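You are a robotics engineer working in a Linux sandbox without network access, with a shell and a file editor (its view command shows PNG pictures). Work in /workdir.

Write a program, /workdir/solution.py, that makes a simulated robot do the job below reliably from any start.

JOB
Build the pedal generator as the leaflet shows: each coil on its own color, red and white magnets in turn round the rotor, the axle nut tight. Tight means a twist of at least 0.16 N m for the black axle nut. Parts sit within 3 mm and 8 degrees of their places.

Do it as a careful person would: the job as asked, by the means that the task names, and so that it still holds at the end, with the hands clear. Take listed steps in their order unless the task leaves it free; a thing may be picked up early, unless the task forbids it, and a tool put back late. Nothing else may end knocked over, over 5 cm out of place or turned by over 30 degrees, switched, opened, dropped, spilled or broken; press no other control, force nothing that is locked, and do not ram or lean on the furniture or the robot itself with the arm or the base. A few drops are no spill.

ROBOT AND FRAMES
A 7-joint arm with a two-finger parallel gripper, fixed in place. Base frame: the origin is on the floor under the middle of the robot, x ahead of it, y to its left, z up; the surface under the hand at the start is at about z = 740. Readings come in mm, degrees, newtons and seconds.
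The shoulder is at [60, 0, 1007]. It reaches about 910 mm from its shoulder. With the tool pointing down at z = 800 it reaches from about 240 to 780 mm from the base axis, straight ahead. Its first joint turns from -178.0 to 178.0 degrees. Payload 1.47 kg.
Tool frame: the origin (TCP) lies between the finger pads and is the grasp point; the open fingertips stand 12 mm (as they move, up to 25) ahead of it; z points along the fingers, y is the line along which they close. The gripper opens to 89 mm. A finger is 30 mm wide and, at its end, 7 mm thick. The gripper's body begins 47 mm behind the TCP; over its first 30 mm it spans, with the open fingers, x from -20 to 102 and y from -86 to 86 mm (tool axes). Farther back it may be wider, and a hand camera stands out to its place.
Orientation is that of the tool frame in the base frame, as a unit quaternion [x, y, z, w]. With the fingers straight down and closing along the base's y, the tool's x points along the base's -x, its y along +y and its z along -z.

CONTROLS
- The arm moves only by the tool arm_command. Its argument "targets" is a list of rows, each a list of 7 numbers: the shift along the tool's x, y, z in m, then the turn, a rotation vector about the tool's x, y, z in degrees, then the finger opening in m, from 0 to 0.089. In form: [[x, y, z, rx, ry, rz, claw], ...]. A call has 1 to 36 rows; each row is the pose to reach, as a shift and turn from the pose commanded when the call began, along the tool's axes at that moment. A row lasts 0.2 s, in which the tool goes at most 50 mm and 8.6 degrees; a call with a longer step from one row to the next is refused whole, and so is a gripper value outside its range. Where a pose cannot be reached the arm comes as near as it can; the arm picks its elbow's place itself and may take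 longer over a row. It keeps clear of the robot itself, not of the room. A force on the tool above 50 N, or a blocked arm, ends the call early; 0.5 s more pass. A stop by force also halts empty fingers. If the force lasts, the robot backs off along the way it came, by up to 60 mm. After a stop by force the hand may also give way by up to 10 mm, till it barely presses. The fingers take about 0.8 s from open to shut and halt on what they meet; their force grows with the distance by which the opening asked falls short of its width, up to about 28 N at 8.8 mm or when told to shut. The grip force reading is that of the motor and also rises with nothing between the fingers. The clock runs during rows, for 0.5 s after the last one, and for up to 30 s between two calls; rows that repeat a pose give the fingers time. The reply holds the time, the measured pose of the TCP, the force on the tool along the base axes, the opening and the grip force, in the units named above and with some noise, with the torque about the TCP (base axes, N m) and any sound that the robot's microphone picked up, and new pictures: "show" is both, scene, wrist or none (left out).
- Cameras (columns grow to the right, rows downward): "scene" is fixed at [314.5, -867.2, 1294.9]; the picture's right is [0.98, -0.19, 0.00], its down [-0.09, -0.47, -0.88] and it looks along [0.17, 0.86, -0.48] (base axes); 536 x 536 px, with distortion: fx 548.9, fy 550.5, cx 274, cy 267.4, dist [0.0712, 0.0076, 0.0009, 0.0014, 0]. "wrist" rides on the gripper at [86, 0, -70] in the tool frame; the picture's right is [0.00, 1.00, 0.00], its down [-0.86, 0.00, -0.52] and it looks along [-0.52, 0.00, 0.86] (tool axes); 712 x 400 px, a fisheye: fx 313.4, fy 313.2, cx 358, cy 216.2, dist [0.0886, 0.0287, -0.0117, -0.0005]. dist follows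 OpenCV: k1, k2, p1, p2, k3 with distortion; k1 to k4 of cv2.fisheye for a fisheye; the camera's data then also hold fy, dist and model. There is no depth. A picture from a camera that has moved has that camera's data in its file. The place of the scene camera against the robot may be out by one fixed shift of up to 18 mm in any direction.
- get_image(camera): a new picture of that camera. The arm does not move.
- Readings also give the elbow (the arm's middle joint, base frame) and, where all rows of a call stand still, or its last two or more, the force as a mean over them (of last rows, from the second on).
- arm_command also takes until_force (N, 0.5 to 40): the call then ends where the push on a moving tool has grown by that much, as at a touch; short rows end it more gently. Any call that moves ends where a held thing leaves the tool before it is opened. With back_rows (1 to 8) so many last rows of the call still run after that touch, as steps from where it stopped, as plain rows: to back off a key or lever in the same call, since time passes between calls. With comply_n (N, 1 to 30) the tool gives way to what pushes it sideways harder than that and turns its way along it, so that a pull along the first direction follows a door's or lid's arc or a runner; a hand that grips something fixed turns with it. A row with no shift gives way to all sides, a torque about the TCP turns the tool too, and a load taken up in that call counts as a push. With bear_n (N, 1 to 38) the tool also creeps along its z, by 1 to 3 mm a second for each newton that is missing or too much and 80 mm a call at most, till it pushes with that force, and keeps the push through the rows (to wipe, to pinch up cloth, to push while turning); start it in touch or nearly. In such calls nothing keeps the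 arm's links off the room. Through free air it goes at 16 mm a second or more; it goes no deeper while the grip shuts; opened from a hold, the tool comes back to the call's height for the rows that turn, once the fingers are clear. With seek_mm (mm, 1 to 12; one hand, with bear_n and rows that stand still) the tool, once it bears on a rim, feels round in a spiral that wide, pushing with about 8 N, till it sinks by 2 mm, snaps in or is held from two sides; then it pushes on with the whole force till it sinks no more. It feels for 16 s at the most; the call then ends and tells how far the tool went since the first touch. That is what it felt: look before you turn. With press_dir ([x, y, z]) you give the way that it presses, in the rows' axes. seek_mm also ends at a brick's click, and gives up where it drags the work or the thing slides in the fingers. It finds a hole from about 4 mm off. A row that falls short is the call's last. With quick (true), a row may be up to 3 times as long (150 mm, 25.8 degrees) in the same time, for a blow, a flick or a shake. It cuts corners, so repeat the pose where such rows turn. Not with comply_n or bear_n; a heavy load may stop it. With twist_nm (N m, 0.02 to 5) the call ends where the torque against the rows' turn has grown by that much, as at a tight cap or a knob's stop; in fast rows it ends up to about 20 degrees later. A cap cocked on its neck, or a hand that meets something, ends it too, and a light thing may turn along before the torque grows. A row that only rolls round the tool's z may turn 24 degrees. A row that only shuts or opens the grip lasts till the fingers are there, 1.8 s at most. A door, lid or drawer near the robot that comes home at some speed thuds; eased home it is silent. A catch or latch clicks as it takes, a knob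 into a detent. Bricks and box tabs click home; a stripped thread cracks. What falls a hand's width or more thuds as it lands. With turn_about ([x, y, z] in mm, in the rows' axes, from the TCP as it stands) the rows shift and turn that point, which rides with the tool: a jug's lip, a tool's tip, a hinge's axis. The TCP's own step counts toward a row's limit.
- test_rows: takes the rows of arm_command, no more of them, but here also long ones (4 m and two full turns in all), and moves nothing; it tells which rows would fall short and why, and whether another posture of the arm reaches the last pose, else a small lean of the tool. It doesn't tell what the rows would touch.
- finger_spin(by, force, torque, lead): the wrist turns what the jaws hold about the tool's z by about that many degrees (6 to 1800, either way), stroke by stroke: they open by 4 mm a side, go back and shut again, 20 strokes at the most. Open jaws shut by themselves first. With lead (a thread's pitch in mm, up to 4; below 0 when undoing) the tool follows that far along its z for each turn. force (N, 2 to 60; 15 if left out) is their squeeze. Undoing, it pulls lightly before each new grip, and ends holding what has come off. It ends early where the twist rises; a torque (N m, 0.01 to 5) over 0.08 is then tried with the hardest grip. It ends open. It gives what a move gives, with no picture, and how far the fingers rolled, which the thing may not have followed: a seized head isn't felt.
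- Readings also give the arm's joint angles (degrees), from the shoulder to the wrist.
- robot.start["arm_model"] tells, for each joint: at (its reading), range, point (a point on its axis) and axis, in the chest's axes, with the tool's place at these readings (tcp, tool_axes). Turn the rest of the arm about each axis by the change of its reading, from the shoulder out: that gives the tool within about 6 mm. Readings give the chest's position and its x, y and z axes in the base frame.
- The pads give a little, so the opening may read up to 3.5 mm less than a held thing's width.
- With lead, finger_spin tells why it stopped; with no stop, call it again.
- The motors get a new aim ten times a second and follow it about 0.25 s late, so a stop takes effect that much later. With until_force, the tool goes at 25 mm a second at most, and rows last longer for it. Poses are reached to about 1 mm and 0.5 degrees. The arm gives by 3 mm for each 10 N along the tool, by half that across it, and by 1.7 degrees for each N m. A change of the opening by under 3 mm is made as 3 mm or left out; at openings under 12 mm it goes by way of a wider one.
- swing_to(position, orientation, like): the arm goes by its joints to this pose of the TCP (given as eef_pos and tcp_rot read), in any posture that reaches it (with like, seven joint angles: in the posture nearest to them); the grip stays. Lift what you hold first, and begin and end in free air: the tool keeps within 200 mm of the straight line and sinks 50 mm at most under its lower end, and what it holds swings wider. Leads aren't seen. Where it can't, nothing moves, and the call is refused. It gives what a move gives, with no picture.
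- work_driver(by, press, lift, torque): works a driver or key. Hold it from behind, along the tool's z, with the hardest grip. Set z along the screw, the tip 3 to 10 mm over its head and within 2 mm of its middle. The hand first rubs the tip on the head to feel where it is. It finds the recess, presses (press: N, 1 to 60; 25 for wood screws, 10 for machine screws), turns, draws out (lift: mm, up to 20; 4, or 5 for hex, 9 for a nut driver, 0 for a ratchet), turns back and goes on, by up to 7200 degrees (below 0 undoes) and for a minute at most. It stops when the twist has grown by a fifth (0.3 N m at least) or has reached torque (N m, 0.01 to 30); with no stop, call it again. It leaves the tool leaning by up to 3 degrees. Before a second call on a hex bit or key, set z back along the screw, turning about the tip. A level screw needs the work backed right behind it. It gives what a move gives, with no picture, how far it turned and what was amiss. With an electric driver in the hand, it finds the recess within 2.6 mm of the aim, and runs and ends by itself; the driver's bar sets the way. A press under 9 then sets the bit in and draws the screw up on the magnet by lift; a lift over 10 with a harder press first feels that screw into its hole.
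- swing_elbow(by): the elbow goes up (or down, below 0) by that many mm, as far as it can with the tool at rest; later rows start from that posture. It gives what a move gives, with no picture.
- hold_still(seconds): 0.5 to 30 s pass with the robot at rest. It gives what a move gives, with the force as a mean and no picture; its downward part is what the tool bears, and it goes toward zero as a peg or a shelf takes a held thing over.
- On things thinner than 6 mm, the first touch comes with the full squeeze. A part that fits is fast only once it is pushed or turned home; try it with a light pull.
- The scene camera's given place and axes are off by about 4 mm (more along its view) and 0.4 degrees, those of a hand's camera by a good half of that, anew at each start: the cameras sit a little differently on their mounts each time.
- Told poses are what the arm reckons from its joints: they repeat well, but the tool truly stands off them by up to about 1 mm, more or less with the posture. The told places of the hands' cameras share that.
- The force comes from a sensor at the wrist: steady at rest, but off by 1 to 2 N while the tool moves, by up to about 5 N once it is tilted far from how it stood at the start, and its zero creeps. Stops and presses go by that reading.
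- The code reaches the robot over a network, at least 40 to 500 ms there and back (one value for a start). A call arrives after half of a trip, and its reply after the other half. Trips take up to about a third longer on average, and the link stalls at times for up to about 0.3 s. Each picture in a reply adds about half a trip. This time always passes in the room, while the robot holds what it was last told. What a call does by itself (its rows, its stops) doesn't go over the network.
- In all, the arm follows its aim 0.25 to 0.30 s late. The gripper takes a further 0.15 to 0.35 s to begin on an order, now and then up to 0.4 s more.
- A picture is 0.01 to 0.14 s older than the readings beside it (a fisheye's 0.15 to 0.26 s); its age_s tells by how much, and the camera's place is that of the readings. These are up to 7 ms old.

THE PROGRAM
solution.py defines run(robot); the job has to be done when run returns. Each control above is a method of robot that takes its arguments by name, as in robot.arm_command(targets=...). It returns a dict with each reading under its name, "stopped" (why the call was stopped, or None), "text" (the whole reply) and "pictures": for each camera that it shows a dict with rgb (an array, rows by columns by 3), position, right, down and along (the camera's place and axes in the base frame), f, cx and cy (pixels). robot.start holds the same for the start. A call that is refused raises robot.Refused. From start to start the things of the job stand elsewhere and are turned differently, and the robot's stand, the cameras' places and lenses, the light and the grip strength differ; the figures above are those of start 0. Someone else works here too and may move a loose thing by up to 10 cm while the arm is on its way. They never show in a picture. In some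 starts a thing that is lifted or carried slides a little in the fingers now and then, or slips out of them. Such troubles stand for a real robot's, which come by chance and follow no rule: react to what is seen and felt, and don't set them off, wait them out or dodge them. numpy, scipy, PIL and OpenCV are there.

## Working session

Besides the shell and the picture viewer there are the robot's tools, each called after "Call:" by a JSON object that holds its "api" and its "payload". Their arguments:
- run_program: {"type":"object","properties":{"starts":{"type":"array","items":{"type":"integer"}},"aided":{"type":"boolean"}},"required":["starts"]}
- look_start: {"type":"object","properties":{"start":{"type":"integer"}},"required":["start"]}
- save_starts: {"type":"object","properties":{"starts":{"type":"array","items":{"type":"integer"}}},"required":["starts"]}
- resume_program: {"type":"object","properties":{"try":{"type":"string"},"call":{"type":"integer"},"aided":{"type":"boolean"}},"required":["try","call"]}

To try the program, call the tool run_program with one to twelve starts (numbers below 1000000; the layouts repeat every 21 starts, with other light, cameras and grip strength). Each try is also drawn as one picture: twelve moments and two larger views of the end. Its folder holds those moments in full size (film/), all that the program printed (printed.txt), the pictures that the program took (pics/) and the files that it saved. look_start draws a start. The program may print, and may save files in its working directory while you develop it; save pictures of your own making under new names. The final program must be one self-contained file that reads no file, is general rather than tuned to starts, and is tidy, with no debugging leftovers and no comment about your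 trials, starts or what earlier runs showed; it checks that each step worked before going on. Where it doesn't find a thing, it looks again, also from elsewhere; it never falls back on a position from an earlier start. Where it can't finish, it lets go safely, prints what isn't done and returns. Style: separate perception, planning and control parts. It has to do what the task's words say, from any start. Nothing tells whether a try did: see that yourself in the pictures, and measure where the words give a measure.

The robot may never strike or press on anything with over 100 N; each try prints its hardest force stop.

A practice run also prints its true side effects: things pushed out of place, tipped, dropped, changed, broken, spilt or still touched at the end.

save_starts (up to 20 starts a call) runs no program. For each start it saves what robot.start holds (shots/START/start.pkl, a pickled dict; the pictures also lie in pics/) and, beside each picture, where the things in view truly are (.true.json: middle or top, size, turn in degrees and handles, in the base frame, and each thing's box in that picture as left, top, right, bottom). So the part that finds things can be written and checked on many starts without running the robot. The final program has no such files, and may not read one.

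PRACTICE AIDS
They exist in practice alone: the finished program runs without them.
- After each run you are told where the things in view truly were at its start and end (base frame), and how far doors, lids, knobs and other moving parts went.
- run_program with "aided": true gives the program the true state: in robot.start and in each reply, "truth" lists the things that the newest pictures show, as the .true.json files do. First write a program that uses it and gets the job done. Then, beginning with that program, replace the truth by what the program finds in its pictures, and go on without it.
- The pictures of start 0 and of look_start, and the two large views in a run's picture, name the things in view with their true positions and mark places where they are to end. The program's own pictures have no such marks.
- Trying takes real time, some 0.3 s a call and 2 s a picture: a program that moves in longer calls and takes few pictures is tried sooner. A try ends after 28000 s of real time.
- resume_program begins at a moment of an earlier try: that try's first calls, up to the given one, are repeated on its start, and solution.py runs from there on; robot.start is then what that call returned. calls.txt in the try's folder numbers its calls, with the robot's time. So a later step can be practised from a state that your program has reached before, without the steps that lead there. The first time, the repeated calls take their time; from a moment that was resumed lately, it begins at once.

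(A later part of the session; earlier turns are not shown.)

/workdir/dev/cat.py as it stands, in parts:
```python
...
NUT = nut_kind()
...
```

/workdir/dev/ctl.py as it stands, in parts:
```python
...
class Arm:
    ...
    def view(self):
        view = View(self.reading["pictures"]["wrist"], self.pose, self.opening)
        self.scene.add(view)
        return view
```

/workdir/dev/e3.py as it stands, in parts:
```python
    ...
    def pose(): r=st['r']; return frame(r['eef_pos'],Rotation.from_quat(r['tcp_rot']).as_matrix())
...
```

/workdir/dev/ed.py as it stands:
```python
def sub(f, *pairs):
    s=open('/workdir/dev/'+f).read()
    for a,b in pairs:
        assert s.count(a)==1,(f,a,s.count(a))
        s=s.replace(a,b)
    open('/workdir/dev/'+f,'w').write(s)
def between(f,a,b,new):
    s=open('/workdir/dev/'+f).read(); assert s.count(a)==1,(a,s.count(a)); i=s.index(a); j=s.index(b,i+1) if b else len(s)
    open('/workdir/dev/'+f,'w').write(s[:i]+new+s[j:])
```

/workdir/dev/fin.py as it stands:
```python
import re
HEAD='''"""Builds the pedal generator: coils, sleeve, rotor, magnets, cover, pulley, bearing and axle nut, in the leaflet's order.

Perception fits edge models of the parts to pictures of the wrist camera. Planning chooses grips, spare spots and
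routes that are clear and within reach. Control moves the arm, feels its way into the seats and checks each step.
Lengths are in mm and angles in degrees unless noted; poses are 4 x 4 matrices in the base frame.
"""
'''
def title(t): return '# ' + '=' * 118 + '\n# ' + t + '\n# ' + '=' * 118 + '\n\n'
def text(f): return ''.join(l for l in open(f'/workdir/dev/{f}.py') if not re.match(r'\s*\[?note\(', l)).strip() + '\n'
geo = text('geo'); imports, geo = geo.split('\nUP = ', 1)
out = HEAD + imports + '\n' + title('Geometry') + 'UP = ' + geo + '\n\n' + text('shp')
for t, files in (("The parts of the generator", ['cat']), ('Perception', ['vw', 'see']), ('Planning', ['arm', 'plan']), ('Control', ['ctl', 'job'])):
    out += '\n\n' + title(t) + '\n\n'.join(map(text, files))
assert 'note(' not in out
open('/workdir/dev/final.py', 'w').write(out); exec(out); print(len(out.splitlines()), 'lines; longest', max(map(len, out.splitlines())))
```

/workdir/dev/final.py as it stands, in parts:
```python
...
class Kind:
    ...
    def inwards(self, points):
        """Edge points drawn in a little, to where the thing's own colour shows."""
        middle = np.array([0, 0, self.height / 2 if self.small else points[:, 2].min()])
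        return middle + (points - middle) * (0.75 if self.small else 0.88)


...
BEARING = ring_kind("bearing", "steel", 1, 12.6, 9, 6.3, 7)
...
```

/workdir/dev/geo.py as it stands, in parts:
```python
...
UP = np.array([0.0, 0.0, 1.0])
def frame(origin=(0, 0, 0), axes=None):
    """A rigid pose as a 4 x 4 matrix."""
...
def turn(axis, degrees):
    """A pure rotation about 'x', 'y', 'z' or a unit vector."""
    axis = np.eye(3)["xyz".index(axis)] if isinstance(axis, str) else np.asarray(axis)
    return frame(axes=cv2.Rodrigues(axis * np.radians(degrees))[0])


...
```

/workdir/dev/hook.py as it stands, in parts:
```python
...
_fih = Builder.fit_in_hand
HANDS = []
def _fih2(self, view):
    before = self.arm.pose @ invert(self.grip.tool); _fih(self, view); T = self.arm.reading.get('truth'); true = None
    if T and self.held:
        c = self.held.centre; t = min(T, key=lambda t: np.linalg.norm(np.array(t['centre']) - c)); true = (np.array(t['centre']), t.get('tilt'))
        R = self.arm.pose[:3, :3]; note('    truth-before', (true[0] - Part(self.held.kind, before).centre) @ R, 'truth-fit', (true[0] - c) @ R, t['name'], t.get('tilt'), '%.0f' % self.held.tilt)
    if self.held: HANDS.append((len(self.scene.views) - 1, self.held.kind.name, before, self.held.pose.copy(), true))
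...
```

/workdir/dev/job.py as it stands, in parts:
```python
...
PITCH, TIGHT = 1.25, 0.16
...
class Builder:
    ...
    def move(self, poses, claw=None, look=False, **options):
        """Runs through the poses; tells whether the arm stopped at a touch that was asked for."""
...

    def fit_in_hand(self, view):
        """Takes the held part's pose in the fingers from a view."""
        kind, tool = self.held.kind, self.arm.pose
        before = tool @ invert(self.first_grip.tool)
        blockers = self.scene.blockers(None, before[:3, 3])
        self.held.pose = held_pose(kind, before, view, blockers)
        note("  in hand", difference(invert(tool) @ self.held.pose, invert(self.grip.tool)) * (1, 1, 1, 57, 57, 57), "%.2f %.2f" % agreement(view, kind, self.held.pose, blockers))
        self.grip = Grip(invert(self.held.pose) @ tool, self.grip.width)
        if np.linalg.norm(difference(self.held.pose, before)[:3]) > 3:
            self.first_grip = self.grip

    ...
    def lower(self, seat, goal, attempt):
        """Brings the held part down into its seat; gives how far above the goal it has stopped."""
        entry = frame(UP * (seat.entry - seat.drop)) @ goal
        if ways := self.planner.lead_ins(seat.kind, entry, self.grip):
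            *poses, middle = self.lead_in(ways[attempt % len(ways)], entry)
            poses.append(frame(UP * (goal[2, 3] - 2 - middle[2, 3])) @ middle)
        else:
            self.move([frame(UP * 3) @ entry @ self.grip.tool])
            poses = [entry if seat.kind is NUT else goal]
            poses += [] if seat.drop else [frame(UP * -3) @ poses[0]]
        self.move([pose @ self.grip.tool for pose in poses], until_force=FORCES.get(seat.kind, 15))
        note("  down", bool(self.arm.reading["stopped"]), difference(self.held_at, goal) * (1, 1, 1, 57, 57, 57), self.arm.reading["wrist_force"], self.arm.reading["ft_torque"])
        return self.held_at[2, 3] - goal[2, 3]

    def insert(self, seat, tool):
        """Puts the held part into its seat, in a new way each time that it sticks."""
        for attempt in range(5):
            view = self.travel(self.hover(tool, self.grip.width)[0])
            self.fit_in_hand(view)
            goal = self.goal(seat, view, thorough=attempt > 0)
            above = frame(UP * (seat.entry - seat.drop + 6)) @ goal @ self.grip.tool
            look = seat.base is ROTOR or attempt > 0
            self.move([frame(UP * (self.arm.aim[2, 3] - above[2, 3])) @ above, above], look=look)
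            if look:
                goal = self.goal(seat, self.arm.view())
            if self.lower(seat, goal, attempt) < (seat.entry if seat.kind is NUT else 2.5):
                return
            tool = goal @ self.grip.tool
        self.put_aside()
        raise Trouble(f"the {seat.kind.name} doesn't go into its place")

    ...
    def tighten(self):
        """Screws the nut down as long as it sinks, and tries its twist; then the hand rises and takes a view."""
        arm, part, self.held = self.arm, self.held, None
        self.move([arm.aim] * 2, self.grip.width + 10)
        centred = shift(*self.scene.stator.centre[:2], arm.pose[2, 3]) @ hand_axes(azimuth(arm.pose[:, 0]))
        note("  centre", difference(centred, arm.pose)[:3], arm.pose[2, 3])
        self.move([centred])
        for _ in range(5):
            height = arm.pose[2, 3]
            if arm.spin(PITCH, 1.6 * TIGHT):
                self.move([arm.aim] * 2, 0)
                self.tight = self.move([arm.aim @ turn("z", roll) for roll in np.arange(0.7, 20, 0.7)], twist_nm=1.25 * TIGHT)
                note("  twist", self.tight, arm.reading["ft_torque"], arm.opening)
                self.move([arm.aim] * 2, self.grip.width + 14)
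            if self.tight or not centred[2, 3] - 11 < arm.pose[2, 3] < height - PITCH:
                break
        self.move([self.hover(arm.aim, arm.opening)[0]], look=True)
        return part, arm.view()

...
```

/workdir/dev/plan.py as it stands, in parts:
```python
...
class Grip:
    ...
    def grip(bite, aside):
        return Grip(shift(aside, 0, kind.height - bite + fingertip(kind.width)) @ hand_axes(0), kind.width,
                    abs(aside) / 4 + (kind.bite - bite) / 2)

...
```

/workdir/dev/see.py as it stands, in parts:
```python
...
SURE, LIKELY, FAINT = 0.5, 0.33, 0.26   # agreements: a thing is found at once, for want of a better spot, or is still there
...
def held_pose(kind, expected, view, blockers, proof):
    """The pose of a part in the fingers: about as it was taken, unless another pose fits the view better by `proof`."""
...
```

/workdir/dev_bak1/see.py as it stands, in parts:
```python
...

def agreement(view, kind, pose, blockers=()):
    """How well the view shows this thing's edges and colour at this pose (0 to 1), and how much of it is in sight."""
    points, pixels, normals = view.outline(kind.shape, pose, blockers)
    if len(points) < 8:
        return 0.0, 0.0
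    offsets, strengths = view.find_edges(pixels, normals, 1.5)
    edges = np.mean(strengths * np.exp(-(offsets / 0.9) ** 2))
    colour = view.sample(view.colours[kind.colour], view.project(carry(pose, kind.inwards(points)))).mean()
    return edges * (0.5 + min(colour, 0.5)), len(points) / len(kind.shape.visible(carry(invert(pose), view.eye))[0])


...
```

```bash
cd /workdir/dev; sed -n 255,410p see.py; cat t35.py; cat t33.py
```

```text
            near = slice(first[0], last[0] + 1), slice(first[1], last[1] + 1)
            free[near] &= solid.distance(np.minimum(self.points[near], (np.inf, np.inf, solid.pose[2, 3]))) > margin
        return free

    def blobs(self, mask, least_area):
        """The points of each connected patch of the mask that covers at least this area, the largest first."""
        mask = cv2.morphologyEx(np.uint8(mask), cv2.MORPH_OPEN, np.ones((3, 3)))
        _, labels, stats, _ = cv2.connectedComponentsWithStats(mask)
        areas = 4 * stats[:, cv2.CC_STAT_AREA]
        return [self.points[labels == k][:, :2] for k in np.argsort(-areas) if k and areas[k] > least_area]

    def gatherings(self, colours, size):
        """The two spots where all these colours come together most within about this size."""
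        response = np.prod([cv2.GaussianBlur(self.share(colour), (0, 0), size / 4) for colour in colours], 0)
        spots = []
        while len(spots) < 2 and response.max() > 0:
            cell = np.unravel_index(response.argmax(), response.shape)
            spots.append(self.points[cell])
            cv2.circle(response, cell[::-1], int(size / 2), 0, -1)
        return spots

    def peaks(self, kind, allowed=True):
        """Spots where the kind's colour gathers in about its size, the likeliest first."""
        share, size = self.share(kind.colour) * allowed, kind.radius / 2
        inner, outer = (cv2.blur(cv2.blur(share, (n, n)), (n // 2 | 1,) * 2) for n in (int(1.5 * size) | 1, int(3.5 * size) | 1))
        spots, response = [], np.float32((inner - outer) * allowed)
        while len(spots) < kind.count + 8 and response.max() > 0.05:
            cell = np.unravel_index(response.argmax(), response.shape)
            spots.append(self.points[cell])
            cv2.circle(response, cell[::-1], int(0.65 * kind.radius) + 3, 0, -1)
        return spots


def box_round(points, top):
    (x, y), (length, width), angle = cv2.minAreaRect(np.float32(points))
    corner = np.array([length / 2 + 1, width / 2 + 1])
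    return box((*-corner, TABLE - 20), (*corner, top)).moved(shift(x, y) @ turn("z", angle))


def leaflet_solid(points, stator):
    """The leaflet on its stand, from the straight foot of the white patch that it makes on the map."""
    towards, best = azimuth(points.mean(0) - stator[:2]), (0,)
    for bearing in towards + np.arange(-45, 45, 0.5):
        depth = points @ turn("z", bearing)[:2, 0]
        rise = np.convolve(np.bincount(np.int32(depth - depth.min())), np.r_[np.ones(5), -np.ones(5)])
        best = max(best, (rise.max(), bearing, depth.min() + rise.argmax() - 5))
    _, bearing, foot = best
    depth, across = (points @ turn("z", bearing)[:2, :2]).T
    across = across[(depth > foot) & (depth < foot + 25)]
    base = turn("z", bearing) @ shift(foot, 0, TABLE) @ turn("y", 28)
    return box((0, across.min() - 5, -150), (300, across.max() + 5, 330)).moved(base)


class Scene:
    """What is known of the table: the views taken, the parts found and what stands in the way."""

    def __init__(self):
        self.views, self.correction = [], np.eye(4)
        self.stator, self.parts, self.boards, self.fixtures = None, [], [], []
        self.table_edge = None
        self.misses = []    # parts that weren't where they had been seen

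    def add(self, view):
        for old in self.views[:-2]:
            old.compact()
        view.remount(self.correction)
        self.views.append(view)

    def of_kind(self, kind):
        return [part for part in self.parts if part.kind is kind]

    def solids(self, without=(), margin=0.0):
        own = [solid.grown(margin) for part in (self.stator, *self.parts) if part not in without for solid in part.solids]
        return own + self.boards + self.fixtures

    def blockers(self, part, spot):
        """The solids of other parts that could hide something at this spot."""
        return [solid for other in (self.stator, *self.parts) if other is not part
                and np.linalg.norm(other.centre - spot) < other.kind.radius + 70 for solid in other.solids]

    def base(self, kind):
        return self.stator if kind is STATOR else self.of_kind(kind)[0]

    def loose(self, kind):
        return [part for part in self.of_kind(kind) if part.base is None]

    def missing(self):
        return [kind for kind in LOOSE_KINDS if len(self.of_kind(kind)) < kind.count]

    def on_axle(self, part):
        return np.linalg.norm((part.centre - self.stator.centre)[:2]) < 3 and part.tilt < 8 and part.bottom < TABLE + AXLE_TOP

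    def riders(self, base):
        """The parts that are fitted to the base, or to a part that is."""
        return [part for part in self.parts if part.base and base in (part.base, part.base.base)]

    def assembly(self, base):
        """The base with what rides on it, as one kind of thing. On the stator, the riders only hide edges."""
        shape, riders = Shape(), self.riders(base)
        covered = any(part.kind is COVER for part in riders)
        for part in (base, *riders):
            pose = invert(base.pose) @ part.pose
            if base is self.stator and part is not base:
                shape.solids += [solid.moved(pose) for solid in part.kind.shape.solids]
            elif not (covered and part.kind in MAGNETS):
                shape.include(HUB if covered and part.kind is ROTOR else part.kind.shape, pose)
        return replace(base.kind, shape=shape)

    def displace(self, base, pose):
        pose = levelled(pose, base.pose[2, 3])
        for part in self.riders(base):
            part.pose = pose @ invert(base.pose) @ part.pose
        base.pose = pose

    def miscoloured(self, rotor, pose, view, blockers):
        """With the rotor at this pose, the share of its pockets in sight that show red though they hold no red magnet."""
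        spots = np.c_[regular_polygon(8, POCKET_RADIUS + 8), np.full(8, POCKET_FLOOR + RED_MAGNET.height)]
        reds = [part.centre for part in self.of_kind(RED_MAGNET) if part.base]
        plain = [all(np.linalg.norm(red - spot) > 16 for red in reds) for spot in carry(rotor.pose, spots)]
        covers = [solid for part in self.riders(rotor) if part.kind not in MAGNETS for solid in part.solids]
        seen = view.shows(carry(pose, spots), [*blockers, *covers, *rotor.solids])
        red = view.sample(view.colours["red"], view.project(carry(pose, spots))) > 0
        return (seen & red & plain).sum() / (seen.sum() + 1)

    def track(self, view, with_rotor=False, blockers=(), thorough=False):
        """Takes the pose of the stator, and of the rotor on it, from a new view; tells whether it is about where it was."""
        for base in [self.stator] + self.of_kind(ROTOR) * with_rotor:
            kind, fits = self.assembly(base), []
            for spin in [0] if base is self.stator else sorted(range(-90, 90, 5), key=abs):
                pose = refine(kind.shape, base.pose @ turn("z", spin), view, FLAT, (6, 4, 3, 2, 1.5, 1.2), blockers)
                score, in_sight = agreement(view, kind, pose, blockers)
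                if base is not self.stator:
                    score -= 0.4 * self.miscoloured(base, pose, view, blockers)
                fits.append((score - min(abs(spin), 10) * (0.002 if thorough else 0.006) - abs(spin) / 2500, pose))
                if spin == 0 and not thorough and (score > 0.4 or len(self.riders(base)) > 8):
                    break
            score, pose = max(fits, key=lambda fit: fit[0])
            note("  " + kind.name, difference(pose, base.pose)[[0, 1, 5]] * (1, 1, 57), "%.2f %.2f" % (score, in_sight), len(fits))
            if score > (LIKELY if base is self.stator else FAINT):
                self.displace(base, pose)
            elif base is self.stator and in_sight > 0.1:
                return False
        return True

    def seated(self, kind, base, place, views):
        """Tells whether the views show a part of this kind at this place, and if so counts it as fitted to the base."""
        blockers, fits = self.blockers(None, place[:3, 3]), []
        for view in views:
            pose = refine(kind.shape, place, view, GUIDED, blockers=blockers)
            score, in_sight = agreement(view, kind, pose, blockers)
            note("  seated", difference(pose, place) * (1, 1, 1, 57, 57, 57), "%.2f %.2f" % (score, in_sight))
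            fits.append((score * (np.linalg.norm(difference(pose, place)[:3]) < 3), in_sight, azimuth(pose[:, 0])))
        scores, shares, spins = np.array(fits).T
        if scores @ shares <= LIKELY * shares.sum():
            return False
        self.parts.append(Part(kind, frame(place[:3, 3]) @ turn("z", spins[scores.argmax()]), base=base))
from lg import *
ims=[]; D=[]
for f in sorted(glob.glob('/workdir/runs/043*/log.pkl')):
    L=pickle.load(open(f,'rb')); s=L['snaps']['19']; b=Builder(type('R',(),dict(start=L['start']))); restore(b,s,L['pics']); sc=b.scene
    be=sc.of_kind(BEARING)[0]; sc.parts.remove(be); n0=L['snaps']['18']['nviews']
    hv=[k for k,name,*_ in L['hands'] if name=='bearing']
    for tag,k in [('pulley',n0-1)]+[('after',k) for k in range(hv[-1]+1,s['nviews'])][:2]:
        v=sc.views[k]; sc.track(v); place=sc.stator.pose@shift(z=PLATE-TABLE+SLEEVE.height+HUB_TOP); bl=sc.blockers(None,place[:3,3])
        pose=refine(BEARING.shape,place,v,GUIDED,blockers=bl); a=agreement(v,BEARING,pose,bl); e=agreement(v,BEARING,pose,bl,False)
        D.append((tag,v.raw,sc.correction,place,[(x.pose,x.half,x.round) for x in bl]))
        c=v.project(Part(BEARING,place).centre); im=over(v,[],c,80,200); o=im.copy(); M=200/80
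        for p in v.outline(BEARING.shape,pose,bl)[1]: cv2.circle(o,tuple(np.round((p-c)*M+100).astype(int)),1,(255,0,255),-1)
        cv2.putText(im,'%s %.2f %.2f'%(tag[0],a[0],e[0]),(2,14),0,0.5,(255,0,0),1); ims.append(np.vstack([im,o]))
pickle.dump(D,open('/tmp/bear.pkl','wb'))
while len(ims)%9: ims.append(0*ims[0])
cv2.imwrite('three.png',np.vstack([np.hstack(ims[i:i+9]) for i in range(0,len(ims),9)])[...,::-1])
import pickle,numpy as np
R=pickle.load(open('/tmp/R.pkl','rb'))
def ev(col,g1,g2,sl,show=False):
    out={}
    for r in R:
        k=1+r['S'][1:,col].argmax(); gain=r['S'][k,col]-r['S'][0,col]; take=gain>g1 or (gain>g2 and r['slide'][k]>sl); j=k if take else 0
        bad=abs(r['err'][j])>2.2 or abs(r['tilt'][j])>5
        out.setdefault(r['off'],[]).append(bad)
        if show and r['off']==0 and (take or gain>g2): print('  ',r['run'],r['k'],r['name'],'take',take,'err %.1f tilt %.1f firm %.2f gain %.2f'%(r['err'][k],r['tilt'][k],r['S'][0,col],gain))
    print(col,g1,g2,sl,{o:int(sum(b)) for o,b in out.items()})
if __name__=='__main__':
    ev(0,.15,0,3.6)
    for col in (0,1,2):
        for g1,g2 in ((.15,0),(.15,.05),(.15,.1),(.2,.05),(.2,.1),(.25,.1)): ev(col,g1,g2,3.6)
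    ev(2,.2,.1,3.6,True)
```

```bash
cd /workdir; ls runs | tail -20; grep -n -B12 -A12 "come tight" runs/043_start75/notes.txt | cut -c1-220
```

```text
040_start44
040_start47
041_start48
041_start49
041_start51
041_start52
042_start53
042_start55
042_start56
042_start58
042_start61
042_start62
043_start45
043_start46
043_start63
043_start71
043_start72
043_start75
043_start78
043_start80
360-315 700 == 19
361-315 700 nut
362-316 704 refit nut [ 0.23  2.33 -0.21] tilt 35>34 score 0.33 1.00
363-318 708   at pick [-0.08 -0.46 -0.31  0.12 -0.01  0.15] [-55.4  29.6  -4.  116.3 -55.1  39.2 -58.6]
364-319 709   grip 29.9 28.0 [ 0.   0.4 -0.4] [-0.06  0.04  0.03] straight True
365-320 713     slide -0.8 tilt 0.2 gain 0.00
366-320 713   in hand [-0.52  0.24 -0.31  0.02  0.15 -0.  ] 0.30 1.00
367-320 713   stator [ 0.61  0.68 -0.07] 0.78 0.95 1
368-323 716   down False [-0.15 -0.52 10.62 -0.08  0.06 -0.  ] [-0.7  1.2  2.7] [0.01 0.09 0.  ]
369-325 724   centre [-2.3   0.63  0.  ] 870.8
370-326 724   move None [ 0.6   0.17 -3.3   0.36  0.2  -0.  ] [-35.8  44.6 -29.4  74.2  22.   67.1 123.3]
371-327 786   spin [ 428.9 -533.8  866.5] : 940.0 strokes: 6
372:328 788 !! Trying again: the nut doesn't come tight.
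373-331 795   stator [-0.58 -0.99  0.05] 0.78 1.00 1
374-331 795   fallen? [ 427.76 -533.58  845.4 ] tilt 1 score 0.42
375-331 795   fallen? [ 427.79 -533.61  845.38] tilt 1 score 0.41
376-331 795   fallen? [ 427.73 -533.6   845.37] tilt 1 score 0.41
377-331 795   fallen? [ 427.69 -533.59  845.41] tilt 1 score 0.41
378-331 795   fallen? [ 427.77 -533.59  845.43] tilt 1 score 0.41
379-331 795   fallen? [ 427.76 -533.59  845.37] tilt 1 score 0.41
380-340 845   found nut [ 427.76 -533.58  845.4 ] tilt 1 score 0.42
381-341 854 refit nut [-1.    1.42 -0.1 ] tilt 1>0 score 0.37 1.00
382-343 858   at pick [-0.16 -0.14 -0.36 -0.19  0.12  0.07] [-45.2  41.  -14.7  76.2  10.4  64.1   1.5]
383-344 860   grip 29.1 27.7 [ 1.6  1.4 -0.4] [-0.08  0.   -0.01] straight True
384-345 862   centre [ 1.52 -1.86  0.  ] 867.0
```

```bash
cd /workdir; grep -n -B60 -A25 "doesn't go into" runs/043_start78/notes.txt | cut -c1-200 | head -150
```

```text
55-41 96   seated [ 0.13 -0.09 -0.41  0.06  0.11 -0.  ] 0.67 0.74
56-41 96 == 3
57-41 96 yellow coil
58-43 99 refit yellow coil [-0.26 -1.09 -0.  ] tilt 0>0 score 0.65 1.00
59-45 102   at pick [-0.89 -0.27 -0.27  0.15  0.21  0.02] [-13.7  38.6  23.2  98.5 -19.4  47.1 -36.9]
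60-46 104   grip 30.0 28.7 [-0.2  0.   0.1] [ 0.01 -0.03  0.  ] straight True
61-47 107     slide -0.2 tilt 0.2 gain 0.00
62-47 107   in hand [-0.25 -0.6  -0.09  0.03  0.13 -0.  ] 0.50 1.00
63-47 107   stator [-0.1  -0.1  -0.01] 0.74 0.81 1
64-50 111   down False [ 0.66 -0.43 -0.31 -0.23 -0.    0.  ] [-1.9  0.3  5.3] [-0.08 -0.01  0.  ]
65-52 115   move None [-0.51 -0.12 -2.61  0.35 -0.07 -0.  ] [ -39.2    7.8   37.8  124.4   -6.4   49.8 -119.8]
66-52 115   stator [-0.27 -0.19  0.06] 0.73 0.88 1
67-52 115   seated [ 0.24  0.15 -0.14 -0.15  0.21 -0.  ] 0.66 0.86
68-52 115 == 4
69-52 115 blue coil
70-54 120 refit blue coil [ 0.59  0.44 -0.  ] tilt 0>0 score 0.62 1.00
71-56 123   at pick [-0.64 -0.28 -0.37 -0.25 -0.06 -0.04] [  0.7  28.1  31.  118.  -22.5  39.8  72.6]
72-57 125   grip 30.0 28.2 [-0.4 -0.5  0.6] [ 0.04 -0.04  0.  ] straight True
73-58 128     slide -0.7 tilt 1.2 gain -0.02
74-58 128   in hand [-0.76  0.85 -0.3   0.07  0.73 -0.  ] 0.44 1.00
75-58 128   stator [ 0.87  0.26 -0.08] 0.69 0.80 1
76-61 133   down False [ 0.52 -0.06 -0.39 -0.18  0.09  0.16] [-1.5  0.4  4.9] [0.06 0.06 0.  ]
77-63 136   move None [-0.69 -0.25 -2.68  0.16 -0.3  -0.  ] [-28.8   1.2  16.8 130.6   0.8  48.2 105.1]
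78-63 136   stator [ 0.02 -0.77 -0.03] 0.67 0.87 1
79-63 136   seated [ 0.15 -0.01 -0.07 -0.05  0.18  0.01] 0.56 0.86
80-63 136 == 5
81-63 136 green coil
82-65 141 refit green coil [ 0.19 -0.7  -0.  ] tilt 0>0 score 0.60 1.00
83-67 145   at pick [ 0.21 -0.   -0.17  0.06  0.32 -0.25] [-19.1  20.9  27.8 127.4 -16.5  35.3 -49.3]
84-68 146   grip 29.6 28.0 [-0.2  0.1  0.3] [-0.02 -0.01  0.01] straight True
85-69 149     slide 0.3 tilt 1.0 gain 0.01
86-69 149   in hand [-0.78 -0.12  0.15  0.02  0.69  0.  ] 0.33 1.00
87-69 149   stator [0.22 1.27 0.12] 0.72 0.96 1
88-72 153 STOP: stopped in row 1: the force on the tool changed by as much as was asked; the commanded pose now lies on the row's line, as far along as the tool got
89-72 153   down True [-0.17 -0.39 16.46 -0.05 -0.11 -0.11] [-1.4 -0.1  1.1] [ 0.01 -0.1  -0.02]
90-73 155     slide -1.0 tilt -2.5 gain -0.01
91-73 155   in hand [-0.38 -0.14 -0.48 -0.02 -0.68  0.01] 0.26 1.00
92-73 155   stator [-0.52 -0.36 -0.05] 0.72 0.96 1
93-74 156   stator [0.31 0.19 0.01] 0.43 0.74 1
94-76 159 STOP: stopped in row 2: the force on the tool changed by as much as was asked; the commanded pose now lies on the row's line, as far along as the tool got
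95-76 159   down True [-1.01 -0.32  3.33 -0.05 -0.13 -0.11] [-3.7 -1.1  1.4] [-0.05 -0.34 -0.08]
96-77 161     slide -0.7 tilt -0.7 gain -0.01
97-77 161   in hand [ 0.1  -0.03 -0.02  0.01 -0.29  0.01] 0.29 1.00
98-77 161   stator [-0.29  0.05 -0.06] 0.74 0.96 1
99-78 163   stator [ 0.27 -0.11  0.01] 0.43 0.75 1
100-80 166   down True [ 0.08 -0.28 15.35 -0.19 -0.2  -0.11] [ 0.  -0.3 -0.7] [0.04 0.01 0.  ]
101-81 168     slide -1.1 tilt -1.9 gain -0.02
102-81 168   in hand [-0.17  0.25 -0.05 -0.02  0.34 -0.01] 0.30 1.00
103-81 168   stator [-0.01 -0.11  0.04] 0.75 0.97 1
104-82 170   stator [-0.05  0.03 -0.02] 0.48 0.75 1
105-84 172   down True [-0.11 -0.18 15.3  -0.13 -0.42 -0.11] [-2.1  0.2  0.7] [-0.01 -0.16 -0.02]
106-85 174     slide -1.5 tilt -2.4 gain -0.00
107-85 174   in hand [-0.15 -0.18 -0.11  0.    0.14  0.  ] 0.24 1.00
108-85 174   stator [-0.31  0.14 -0.02] 0.71 0.96 1
109-86 176   stator [ 0.47 -0.08  0.02] 0.39 0.75 1
110-88 179   down True [-0.75 -0.26  7.41 -0.02 -0.2  -0.23] [-2.1 -0.2  0. ] [-0.07 -0.03 -0.02]
111-89 182     slide -1.5 tilt -2.5 gain 0.02
112-89 182   in hand [ 0.22  0.16 -0.08  0.05 -0.89  0.01] 0.28 1.00
113-91 186 STOP: stopped in row 5: the force on the tool changed by as much as was asked; the commanded pose now lies on the row's line, as far along as the tool got
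114-91 186   set down True [ 0.7  -0.46  1.39]
115:93 189 !! Trying again: the green coil doesn't go into its place.
116-94 191 refit green coil [-0.63  0.36 -1.39] tilt 0>0 score 0.56 1.00
117-96 194   at pick [ 0.63  0.28  0.03 -0.13  0.1   0.24] [-38.2  13.5  -4.7 137.3   1.9  29.2 -58.1]
118-97 196   grip 30.0 27.8 [ 0.2  0.  -0.1] [0.04 0.03 0.  ] straight True
119-98 199     slide 3.6 tilt 0.7 gain 0.21
120-98 199   in hand [-0.25 -0.14  3.56 -0.04  0.7   0.01] 0.53 1.00
121-98 199   stator [-0.88 -1.05 -0.03] 0.68 0.86 1
122-101 203   down False [ 0.61 -0.38 -0.74 -0.07 -0.06 -0.  ] [-1.4  0.1  5.4] [0.07 0.06 0.01]
123-103 207   stator [-0.2   0.67  0.04] 0.72 0.87 1
124-103 207   seated [ 0.09 -0.01 -0.65  0.07  0.09 -0.  ] 0.59 0.66
125-103 207 == 6
126-103 207 sleeve
127-105 211 refit sleeve [ 0.    0.01 -0.  ] tilt 90>90 score 0.48 1.00
128-107 215   at pick [-0.58 -0.38 -0.05  0.06  0.07 -0.16] [ -3.1  19.9  21.7 130.1 -48.5  51.7 -37.4]
129-108 216   grip 21.7 27.8 [-0.3  0.2 -1.2] [-0.14 -0.01  0.01] straight False
130-109 220     slide 2.2 tilt -0.1 gain 0.05
131-109 220   in hand [-0.4  -0.72 -0.32  0.08  0.02 -0.19] 0.50 1.00
132-111 224   set down True [0.56 0.35 0.5 ]
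133-114 230 refit sleeve [-1.12 -1.16 -3.04] tilt 15>0 score 0.65 1.00
134-115 233 refit sleeve [-0.    0.41  0.  ] tilt 0>0 score 0.64 1.00
135-117 236   at pick [0.21 0.1  0.14 0.11 0.04 0.06] [ 10.5  13.6  25.6 137.3 -11.2  30.9   6.3]
136-118 238   grip 22.0 27.7 [-0.2  0.6 -0.1] [-0.07  0.    0.  ] straight True
137-119 241     slide -0.5 tilt -0.5 gain -0.00
138-119 241   in hand [-0.45 -0.05 -0.17  0.03 -0.2  -0.01] 0.36 1.00
139-119 241   stator [0.4  0.53 0.04] 0.75 0.94 1
140-122 247   down False [-0.26 -0.29  0.67 -0.27  0.04  0.11] [ 0.2 -0.4 -0.3] [ 0.   -0.01  0.01]
```

```bash
cd /workdir/dev; python3 - <<'E'
from ed import *
sub('job.py',
 ('''    def fit_in_hand(self, view):
        """Takes the held part's pose in the fingers from a view."""''','''    def fit_in_hand(self, view, wary=False):
        """Takes the held part's pose in the fingers from a view; if wary, a faint sign that it has moved there counts too."""'''),
 ("held_pose(kind, before, view, blockers)","held_pose(kind, before, view, blockers, 0.09 if wary else 0.2)"),
 ('''            self.fit_in_hand(view)
            goal = self.goal(seat, view, thorough''','''            self.fit_in_hand(view, wary=attempt % 2 == 1)
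            goal = self.goal(seat, view, thorough'''),
 ('''            self.move([frame(UP * 3) @ entry @ self.grip.tool])
            poses = [entry if seat.kind is NUT else goal]
''','''            aside = frame(turn("z", 120 * attempt)[:3, 0] * (0.9 if attempt > 1 else 0))
            self.move([aside @ frame(UP * 3) @ entry @ self.grip.tool])
            poses = [aside @ (entry if seat.kind is NUT else goal)]
'''),
 ('''        self.move([centred])
        for _ in range(5):
            height = arm.pose[2, 3]
''','''        self.move([centred])
        height = centred[2, 3]
        for _ in range(5):
'''),
 ('''< height - PITCH:
                break
''','''< height - PITCH:
                break
            height = arm.pose[2, 3]
'''))
sub('hook.py',("def _fih2(self, view):","def _fih2(self, view, **k):"),("_fih(self, view);","_fih(self, view, **k);"))
E
grep -n "coloured\|, False)" *.py | grep -v "^t[0-9]\|^r[0-9]\|final" | head; cat cat.py | head -150
```

```text
see.py:48:def agreement(view, kind, pose, blockers=(), coloured=True):
see.py:55:    colour = view.sample(view.colours[kind.colour], view.project(carry(pose, kind.inwards(points)))).mean() if coloured else 1
see.py:369:    def miscoloured(self, rotor, pose, view, blockers):
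see.py:387:                    score -= 0.4 * self.miscoloured(base, pose, view, blockers)
TABLE, BOARD, PLATE = 740.0, 748.0, 753.5
POSTS = regular_polygon(6, 46.0)
POST_HEIGHT, AXLE_TOP, NUT_COLLAR = 18.8, 107.6, 4.4
ROTOR_DISC, HUB_TOP, POCKET_RADIUS, POCKET_FLOOR, POCKET_DEPTH = 11.2, 51.4, 46.0, 3.0, 6.5


@dataclass(eq=False)
class Kind:
    """A kind of thing. Its frame is at the middle of its underside."""
    name: str
    colour: str
    count: int
    radius: float
    height: float
    shape: Shape
    width: float            # between the fingers
    bite: float             # how far below its top the fingertips go
    symmetry: int = 0       # how many turns about its axis look alike; 0 for a round thing
    reversible: bool = False
    tilts: tuple = tuple(range(0, 91, 15))     # the tilts at which it is looked for
    skirt: float = 0.0      # the height of a wide foot below where it is gripped

    @property
    def small(self):
        return self.radius < 20

    def inwards(self, points):
        """Edge points drawn in a little, to where the thing's own colour shows."""
        middle = np.array([0, 0, self.height / 2 if self.small else points[:, 2].min()])
        return middle + (points - middle) * (0.75 if self.small else 0.88)


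def ring_kind(name, colour, count, radius, height, hole, bite, waist=0.0, bands=()):
    shape = Shape()
    shape.barrel(radius, 0, height, waist=waist)
    for z in bands:
        shape.band(radius - waist, z)
    shape.circle(hole, height, UP)
    shape.circle(hole, 0, -UP)
    tilts = tuple(range(0, 91, 15)) if height > radius else (0, 15, 30, 45, 90)
    return Kind(name, colour, count, radius, height, shape, 2 * radius, bite, 0, True, tilts)


def magnet_kind(colour):
    shape, corners = Shape(), rectangle(21.6, 13.6)
    shape.outline(corners, 17, UP, True)
    shape.outline(corners, 0, -UP, True)
    shape.walls(corners, 0, 17)
    shape.solids = [box((-11, -7, 0), (11, 7, 17))]
    return Kind(colour + " magnet", colour, 4, 11, 17, shape, 14, 7.3, 2)


def nut_kind():
    shape = Shape()
    shape.barrel(14.6, NUT_COLLAR, 14.9)
    shape.circle(4.1, 14.9)
    shape.solids.append(cylinder(7.8, 0, NUT_COLLAR))
    shape.circle(7.8, 0, -UP)
    shape.circle(4.1, 0, -UP)
    return Kind("nut", "black", 1, 14.6, 14.9, shape, 29.3, 10, tilts=(0, 15, 30, 45, 70, 90, 110, 145, 160, 180))


def stator_kind():
    shape, top = Shape(4), PLATE - TABLE
    shape.outline(rectangle(145.4, 145.4), top)
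    shape.solids = [box((-75, -75, 0), (75, 75, top)), cylinder(6, 0, AXLE_TOP)]
    for post in POSTS:
        shape.circle(19.6, top, at=post)
        shape.solids.append(cylinder(5, 0, top + POST_HEIGHT, *post))
    return Kind("stator", "plate", 1, 75, top, shape, 0, 0, 2, tilts=(0,))


def hub_shape():
    shape = Shape()
    shape.outline(hexagon(32.3), HUB_TOP, UP, True)
    shape.walls(hexagon(32.3), ROTOR_DISC, HUB_TOP)
    shape.circle(6, HUB_TOP)
    shape.solids.append(cylinder(17, 0, HUB_TOP))
    return shape


def rotor_kind():
    shape = Shape()
    shape.barrel(61.75, 0, ROTOR_DISC)
    shape.include(HUB, np.eye(4))
    for bearing in range(0, 360, 45):
        shape.outline(rectangle(22.7, 14.7, POCKET_RADIUS, bearing), ROTOR_DISC)
    return Kind("rotor", "steel", 1, 62, HUB_TOP, shape, 32.3, 30, 2, tilts=(0, 7, 14), skirt=ROTOR_DISC)


def cover_kind():
    shape = Shape()
    shape.barrel(58.3, 0, 2, foot=False)
    shape.barrel(24.4, 2, 15, foot=False)
    shape.outline(hexagon(32.8), 15)
    return Kind("cover", "steel", 1, 58.3, 15, shape, 48.8, 11, 6, tilts=(0, 7, 14, 20), skirt=2)


def pulley_kind():
    shape = Shape()
    shape.barrel(26.8, 0, 16)
    shape.outline(hexagon(32.6), 16, UP)
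    shape.outline(hexagon(32.6), 0, -UP)
    return Kind("pulley", "teal", 1, 27, 16, shape, 53.6, 12, 6, True, (0, 10, 20, 32))


HUB = hub_shape()
STATOR, ROTOR, COVER, PULLEY = stator_kind(), rotor_kind(), cover_kind(), pulley_kind()
COILS = {colour: ring_kind(colour + " coil", colour, 2, 15, 20, 5.5, 14, 0.7, (6.2, 13.8)) for colour in ("blue", "green", "yellow")}
RED_MAGNET, WHITE_MAGNET = magnet_kind("red"), magnet_kind("white")
SLEEVE = ring_kind("sleeve", "brass", 1, 11, 21.7, 6.2, 10)
BEARING = ring_kind("bearing", "steel", 1, 12.6, 9, 6.3, 7)
NUT = nut_kind()
MAGNETS = RED_MAGNET, WHITE_MAGNET
LOOSE_KINDS = ROTOR, COVER, PULLEY, *COILS.values(), RED_MAGNET, NUT, SLEEVE, WHITE_MAGNET, BEARING


def lowest(kind, pose):
    return pose[2, 3] if kind is STATOR else carry(pose, kind.shape.edges[:, 0])[:, 2].min()


@dataclass(eq=False)
class Part:
    kind: Kind
    pose: np.ndarray
    since: int = 0          # the first view that shows it where it is now
    base: "Part" = None     # the stator or the rotor, once it is fitted to it

    @property
    def centre(self):
        return carry(self.pose, (0, 0, self.kind.height / 2))

    @property
    def bottom(self):
        return lowest(self.kind, self.pose)

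    @property
    def astray(self):
        """Whether it lies on another part rather than on the table or a board."""
        return self.base is None and self.bottom > BOARD + 2

    @property
    def tilt(self):
        return angle_between(self.pose[:3, 2], UP)

    @property
    def flat(self):
        """Whether it rests level, on a face or on its side."""
        rise = np.abs(self.pose[2, :3])
        return rise.max() > 0.9995 or (not self.kind.symmetry and rise[2] < 0.02)
```

```bash
cd /workdir; for f in runs/0{3[5-9],4}*/notes.txt; do echo -n "$(dirname $f | cut -d/ -f2): "; awk '/== 18/{p=1} /== 19/{p=0} p && /seated/{printf "%s/%s  ", $(NF-1), $NF} p && /!!/{printf "[T] "}' $f; echo; done
```

```text
035_start59: 0.39/0.62  
036_start60: 0.50/0.48  
037_start50: 0.31/0.66  [T] 0.25/0.65  0.35/0.67  0.35/0.49  0.38/0.48  
038_start50: 
043_start45: 0.28/0.45  [T] 0.21/0.48  0.29/0.49  0.25/0.69  0.40/0.66  
043_start46: 0.46/0.48  
043_start63: 0.41/0.48  
043_start71: 0.35/0.48  
043_start72: 0.32/0.48  [T] 0.38/0.49  0.31/0.48  0.39/0.48  
043_start75: 0.46/0.48  
043_start78: 0.34/0.48  
043_start80: 0.33/0.48  
```

```bash
cd /workdir/dev; python3 - <<'E'
from ed import *
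sub('see.py',
 ("def agreement(view, kind, pose, blockers=(), coloured=True):","def agreement(view, kind, pose, blockers=()):"),
 ("kind.inwards(points)))).mean() if coloured else 1","kind.inwards(points)))).mean()"),
 ('''        if scores @ shares <= LIKELY * shares.sum():
''','''        least = 0.7 * LIKELY if kind is BEARING else LIKELY     # steel on steel shows faint edges
        if scores @ shares <= least * shares.sum():
'''))
E
mkdir -p ../dev_bak7 && cp *.py ../dev_bak7/; python3 fin.py; diff ../final_042.py final.py; python3 -m pyflakes final.py 2>&1 | head; cat r1.py
```

```text
1947 lines; longest 147
587c587
< def agreement(view, kind, pose, blockers=(), coloured=True):
---
> def agreement(view, kind, pose, blockers=()):
594c594
<     colour = view.sample(view.colours[kind.colour], view.project(carry(pose, kind.inwards(points)))).mean() if coloured else 1
---
>     colour = view.sample(view.colours[kind.colour], view.project(carry(pose, kind.inwards(points)))).mean()
740,741c740,749
< def held_pose(kind, expected, view, blockers):
<     """The pose of a part in the fingers: about as it was taken, unless the view shows that it has slid down."""
---
> def held_pose(kind, expected, view, blockers, proof):
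>     """The pose of a part in the fingers: about as it was taken, unless another pose fits the view better by `proof`."""
>     def fit(pose):
>         """How well the edges fit that run from finger to finger; those along the fingers look alike in all poses."""
>         _, pixels, normals = view.outline(kind.shape, pose, blockers)
>         if len(pixels) < 8:
>             return 0.0
>         offsets, strengths = view.find_edges(pixels, normals, 1.5)
>         return np.average(strengths * np.exp(-(offsets / 1.4) ** 2), weights=normals[:, 1] ** 2 + 1e-6)
> 
747,751c755,757
<     slid = [refine(kind.shape, frame(way * down) @ expected, view, loose, reaches, blockers) for way in (0, 2.5, 5, 7.5)]
<     fits = [(agreement(view, kind, pose, blockers, False)[0], pose) for pose in slid]
<     score, pose = max(fits, key=lambda fit: fit[0])
<     gain, slide = score - agreement(view, kind, firm, blockers, False)[0], difference(pose, expected)[:3] @ down
<     return pose if gain > 0.15 or (gain > 0 and slide > 3.6) else firm
---
>     pose = max((refine(kind.shape, frame(way * down) @ expected, view, loose, reaches, blockers) for way in (0, 2.5, 5, 7.5)), key=fit)
>     gain, slide = fit(pose) - fit(firm), difference(pose, expected)[:3] @ down
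>     return pose if gain > proof or (gain > 0.08 and slide > 3.6) else firm
938c944,945
<         if scores @ shares <= LIKELY * shares.sum():
---
>         least = 0.7 * LIKELY if kind is BEARING else LIKELY     # steel on steel shows faint edges
>         if scores @ shares <= least * shares.sum():
1714,1715c1721,1722
<     def fit_in_hand(self, view):
<         """Takes the held part's pose in the fingers from a view."""
---
>     def fit_in_hand(self, view, wary=False):
>         """Takes the held part's pose in the fingers from a view; if wary, a faint sign that it has moved there counts too."""
1719c1726
<         self.held.pose = held_pose(kind, before, view, blockers)
---
>         self.held.pose = held_pose(kind, before, view, blockers, 0.09 if wary else 0.2)
1829,1830c1836,1838
<             self.move([frame(UP * 3) @ entry @ self.grip.tool])
<             poses = [entry if seat.kind is NUT else goal]
---
>             aside = frame(turn("z", 120 * attempt)[:3, 0] * (0.9 if attempt > 1 else 0))
>             self.move([aside @ frame(UP * 3) @ entry @ self.grip.tool])
>             poses = [aside @ (entry if seat.kind is NUT else goal)]
1839c1847
<             self.fit_in_hand(view)
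---
>             self.fit_in_hand(view, wary=attempt % 2 == 1)
1863a1872
>         height = centred[2, 3]
1865d1873
<             height = arm.pose[2, 3]
1871a1880
>             height = arm.pose[2, 3]
python3.13: No module named pyflakes
_run = run
def run(robot):
    def body(b, mark):
        try:
            b.survey(); seats = plan_seats(b.scene, b.shoulder); b.extra = [(s.kind.name, s.base.name, s.pose, s.entry, s.drop) for s in seats]
            for k, seat in enumerate(seats):
                mark('%d' % k); note(seat.kind.name); b.fit(seat)
            mark('20'); print('DONE')
        except Trouble as t:
            print('GAVE UP', t); mark('x')
        b.withdraw()
    dev_run(robot, body)
```

```bash
cd /workdir/dev; cp final.py ../solution.py; cp final.py ../final_044.py
```

```text
(no output)
```

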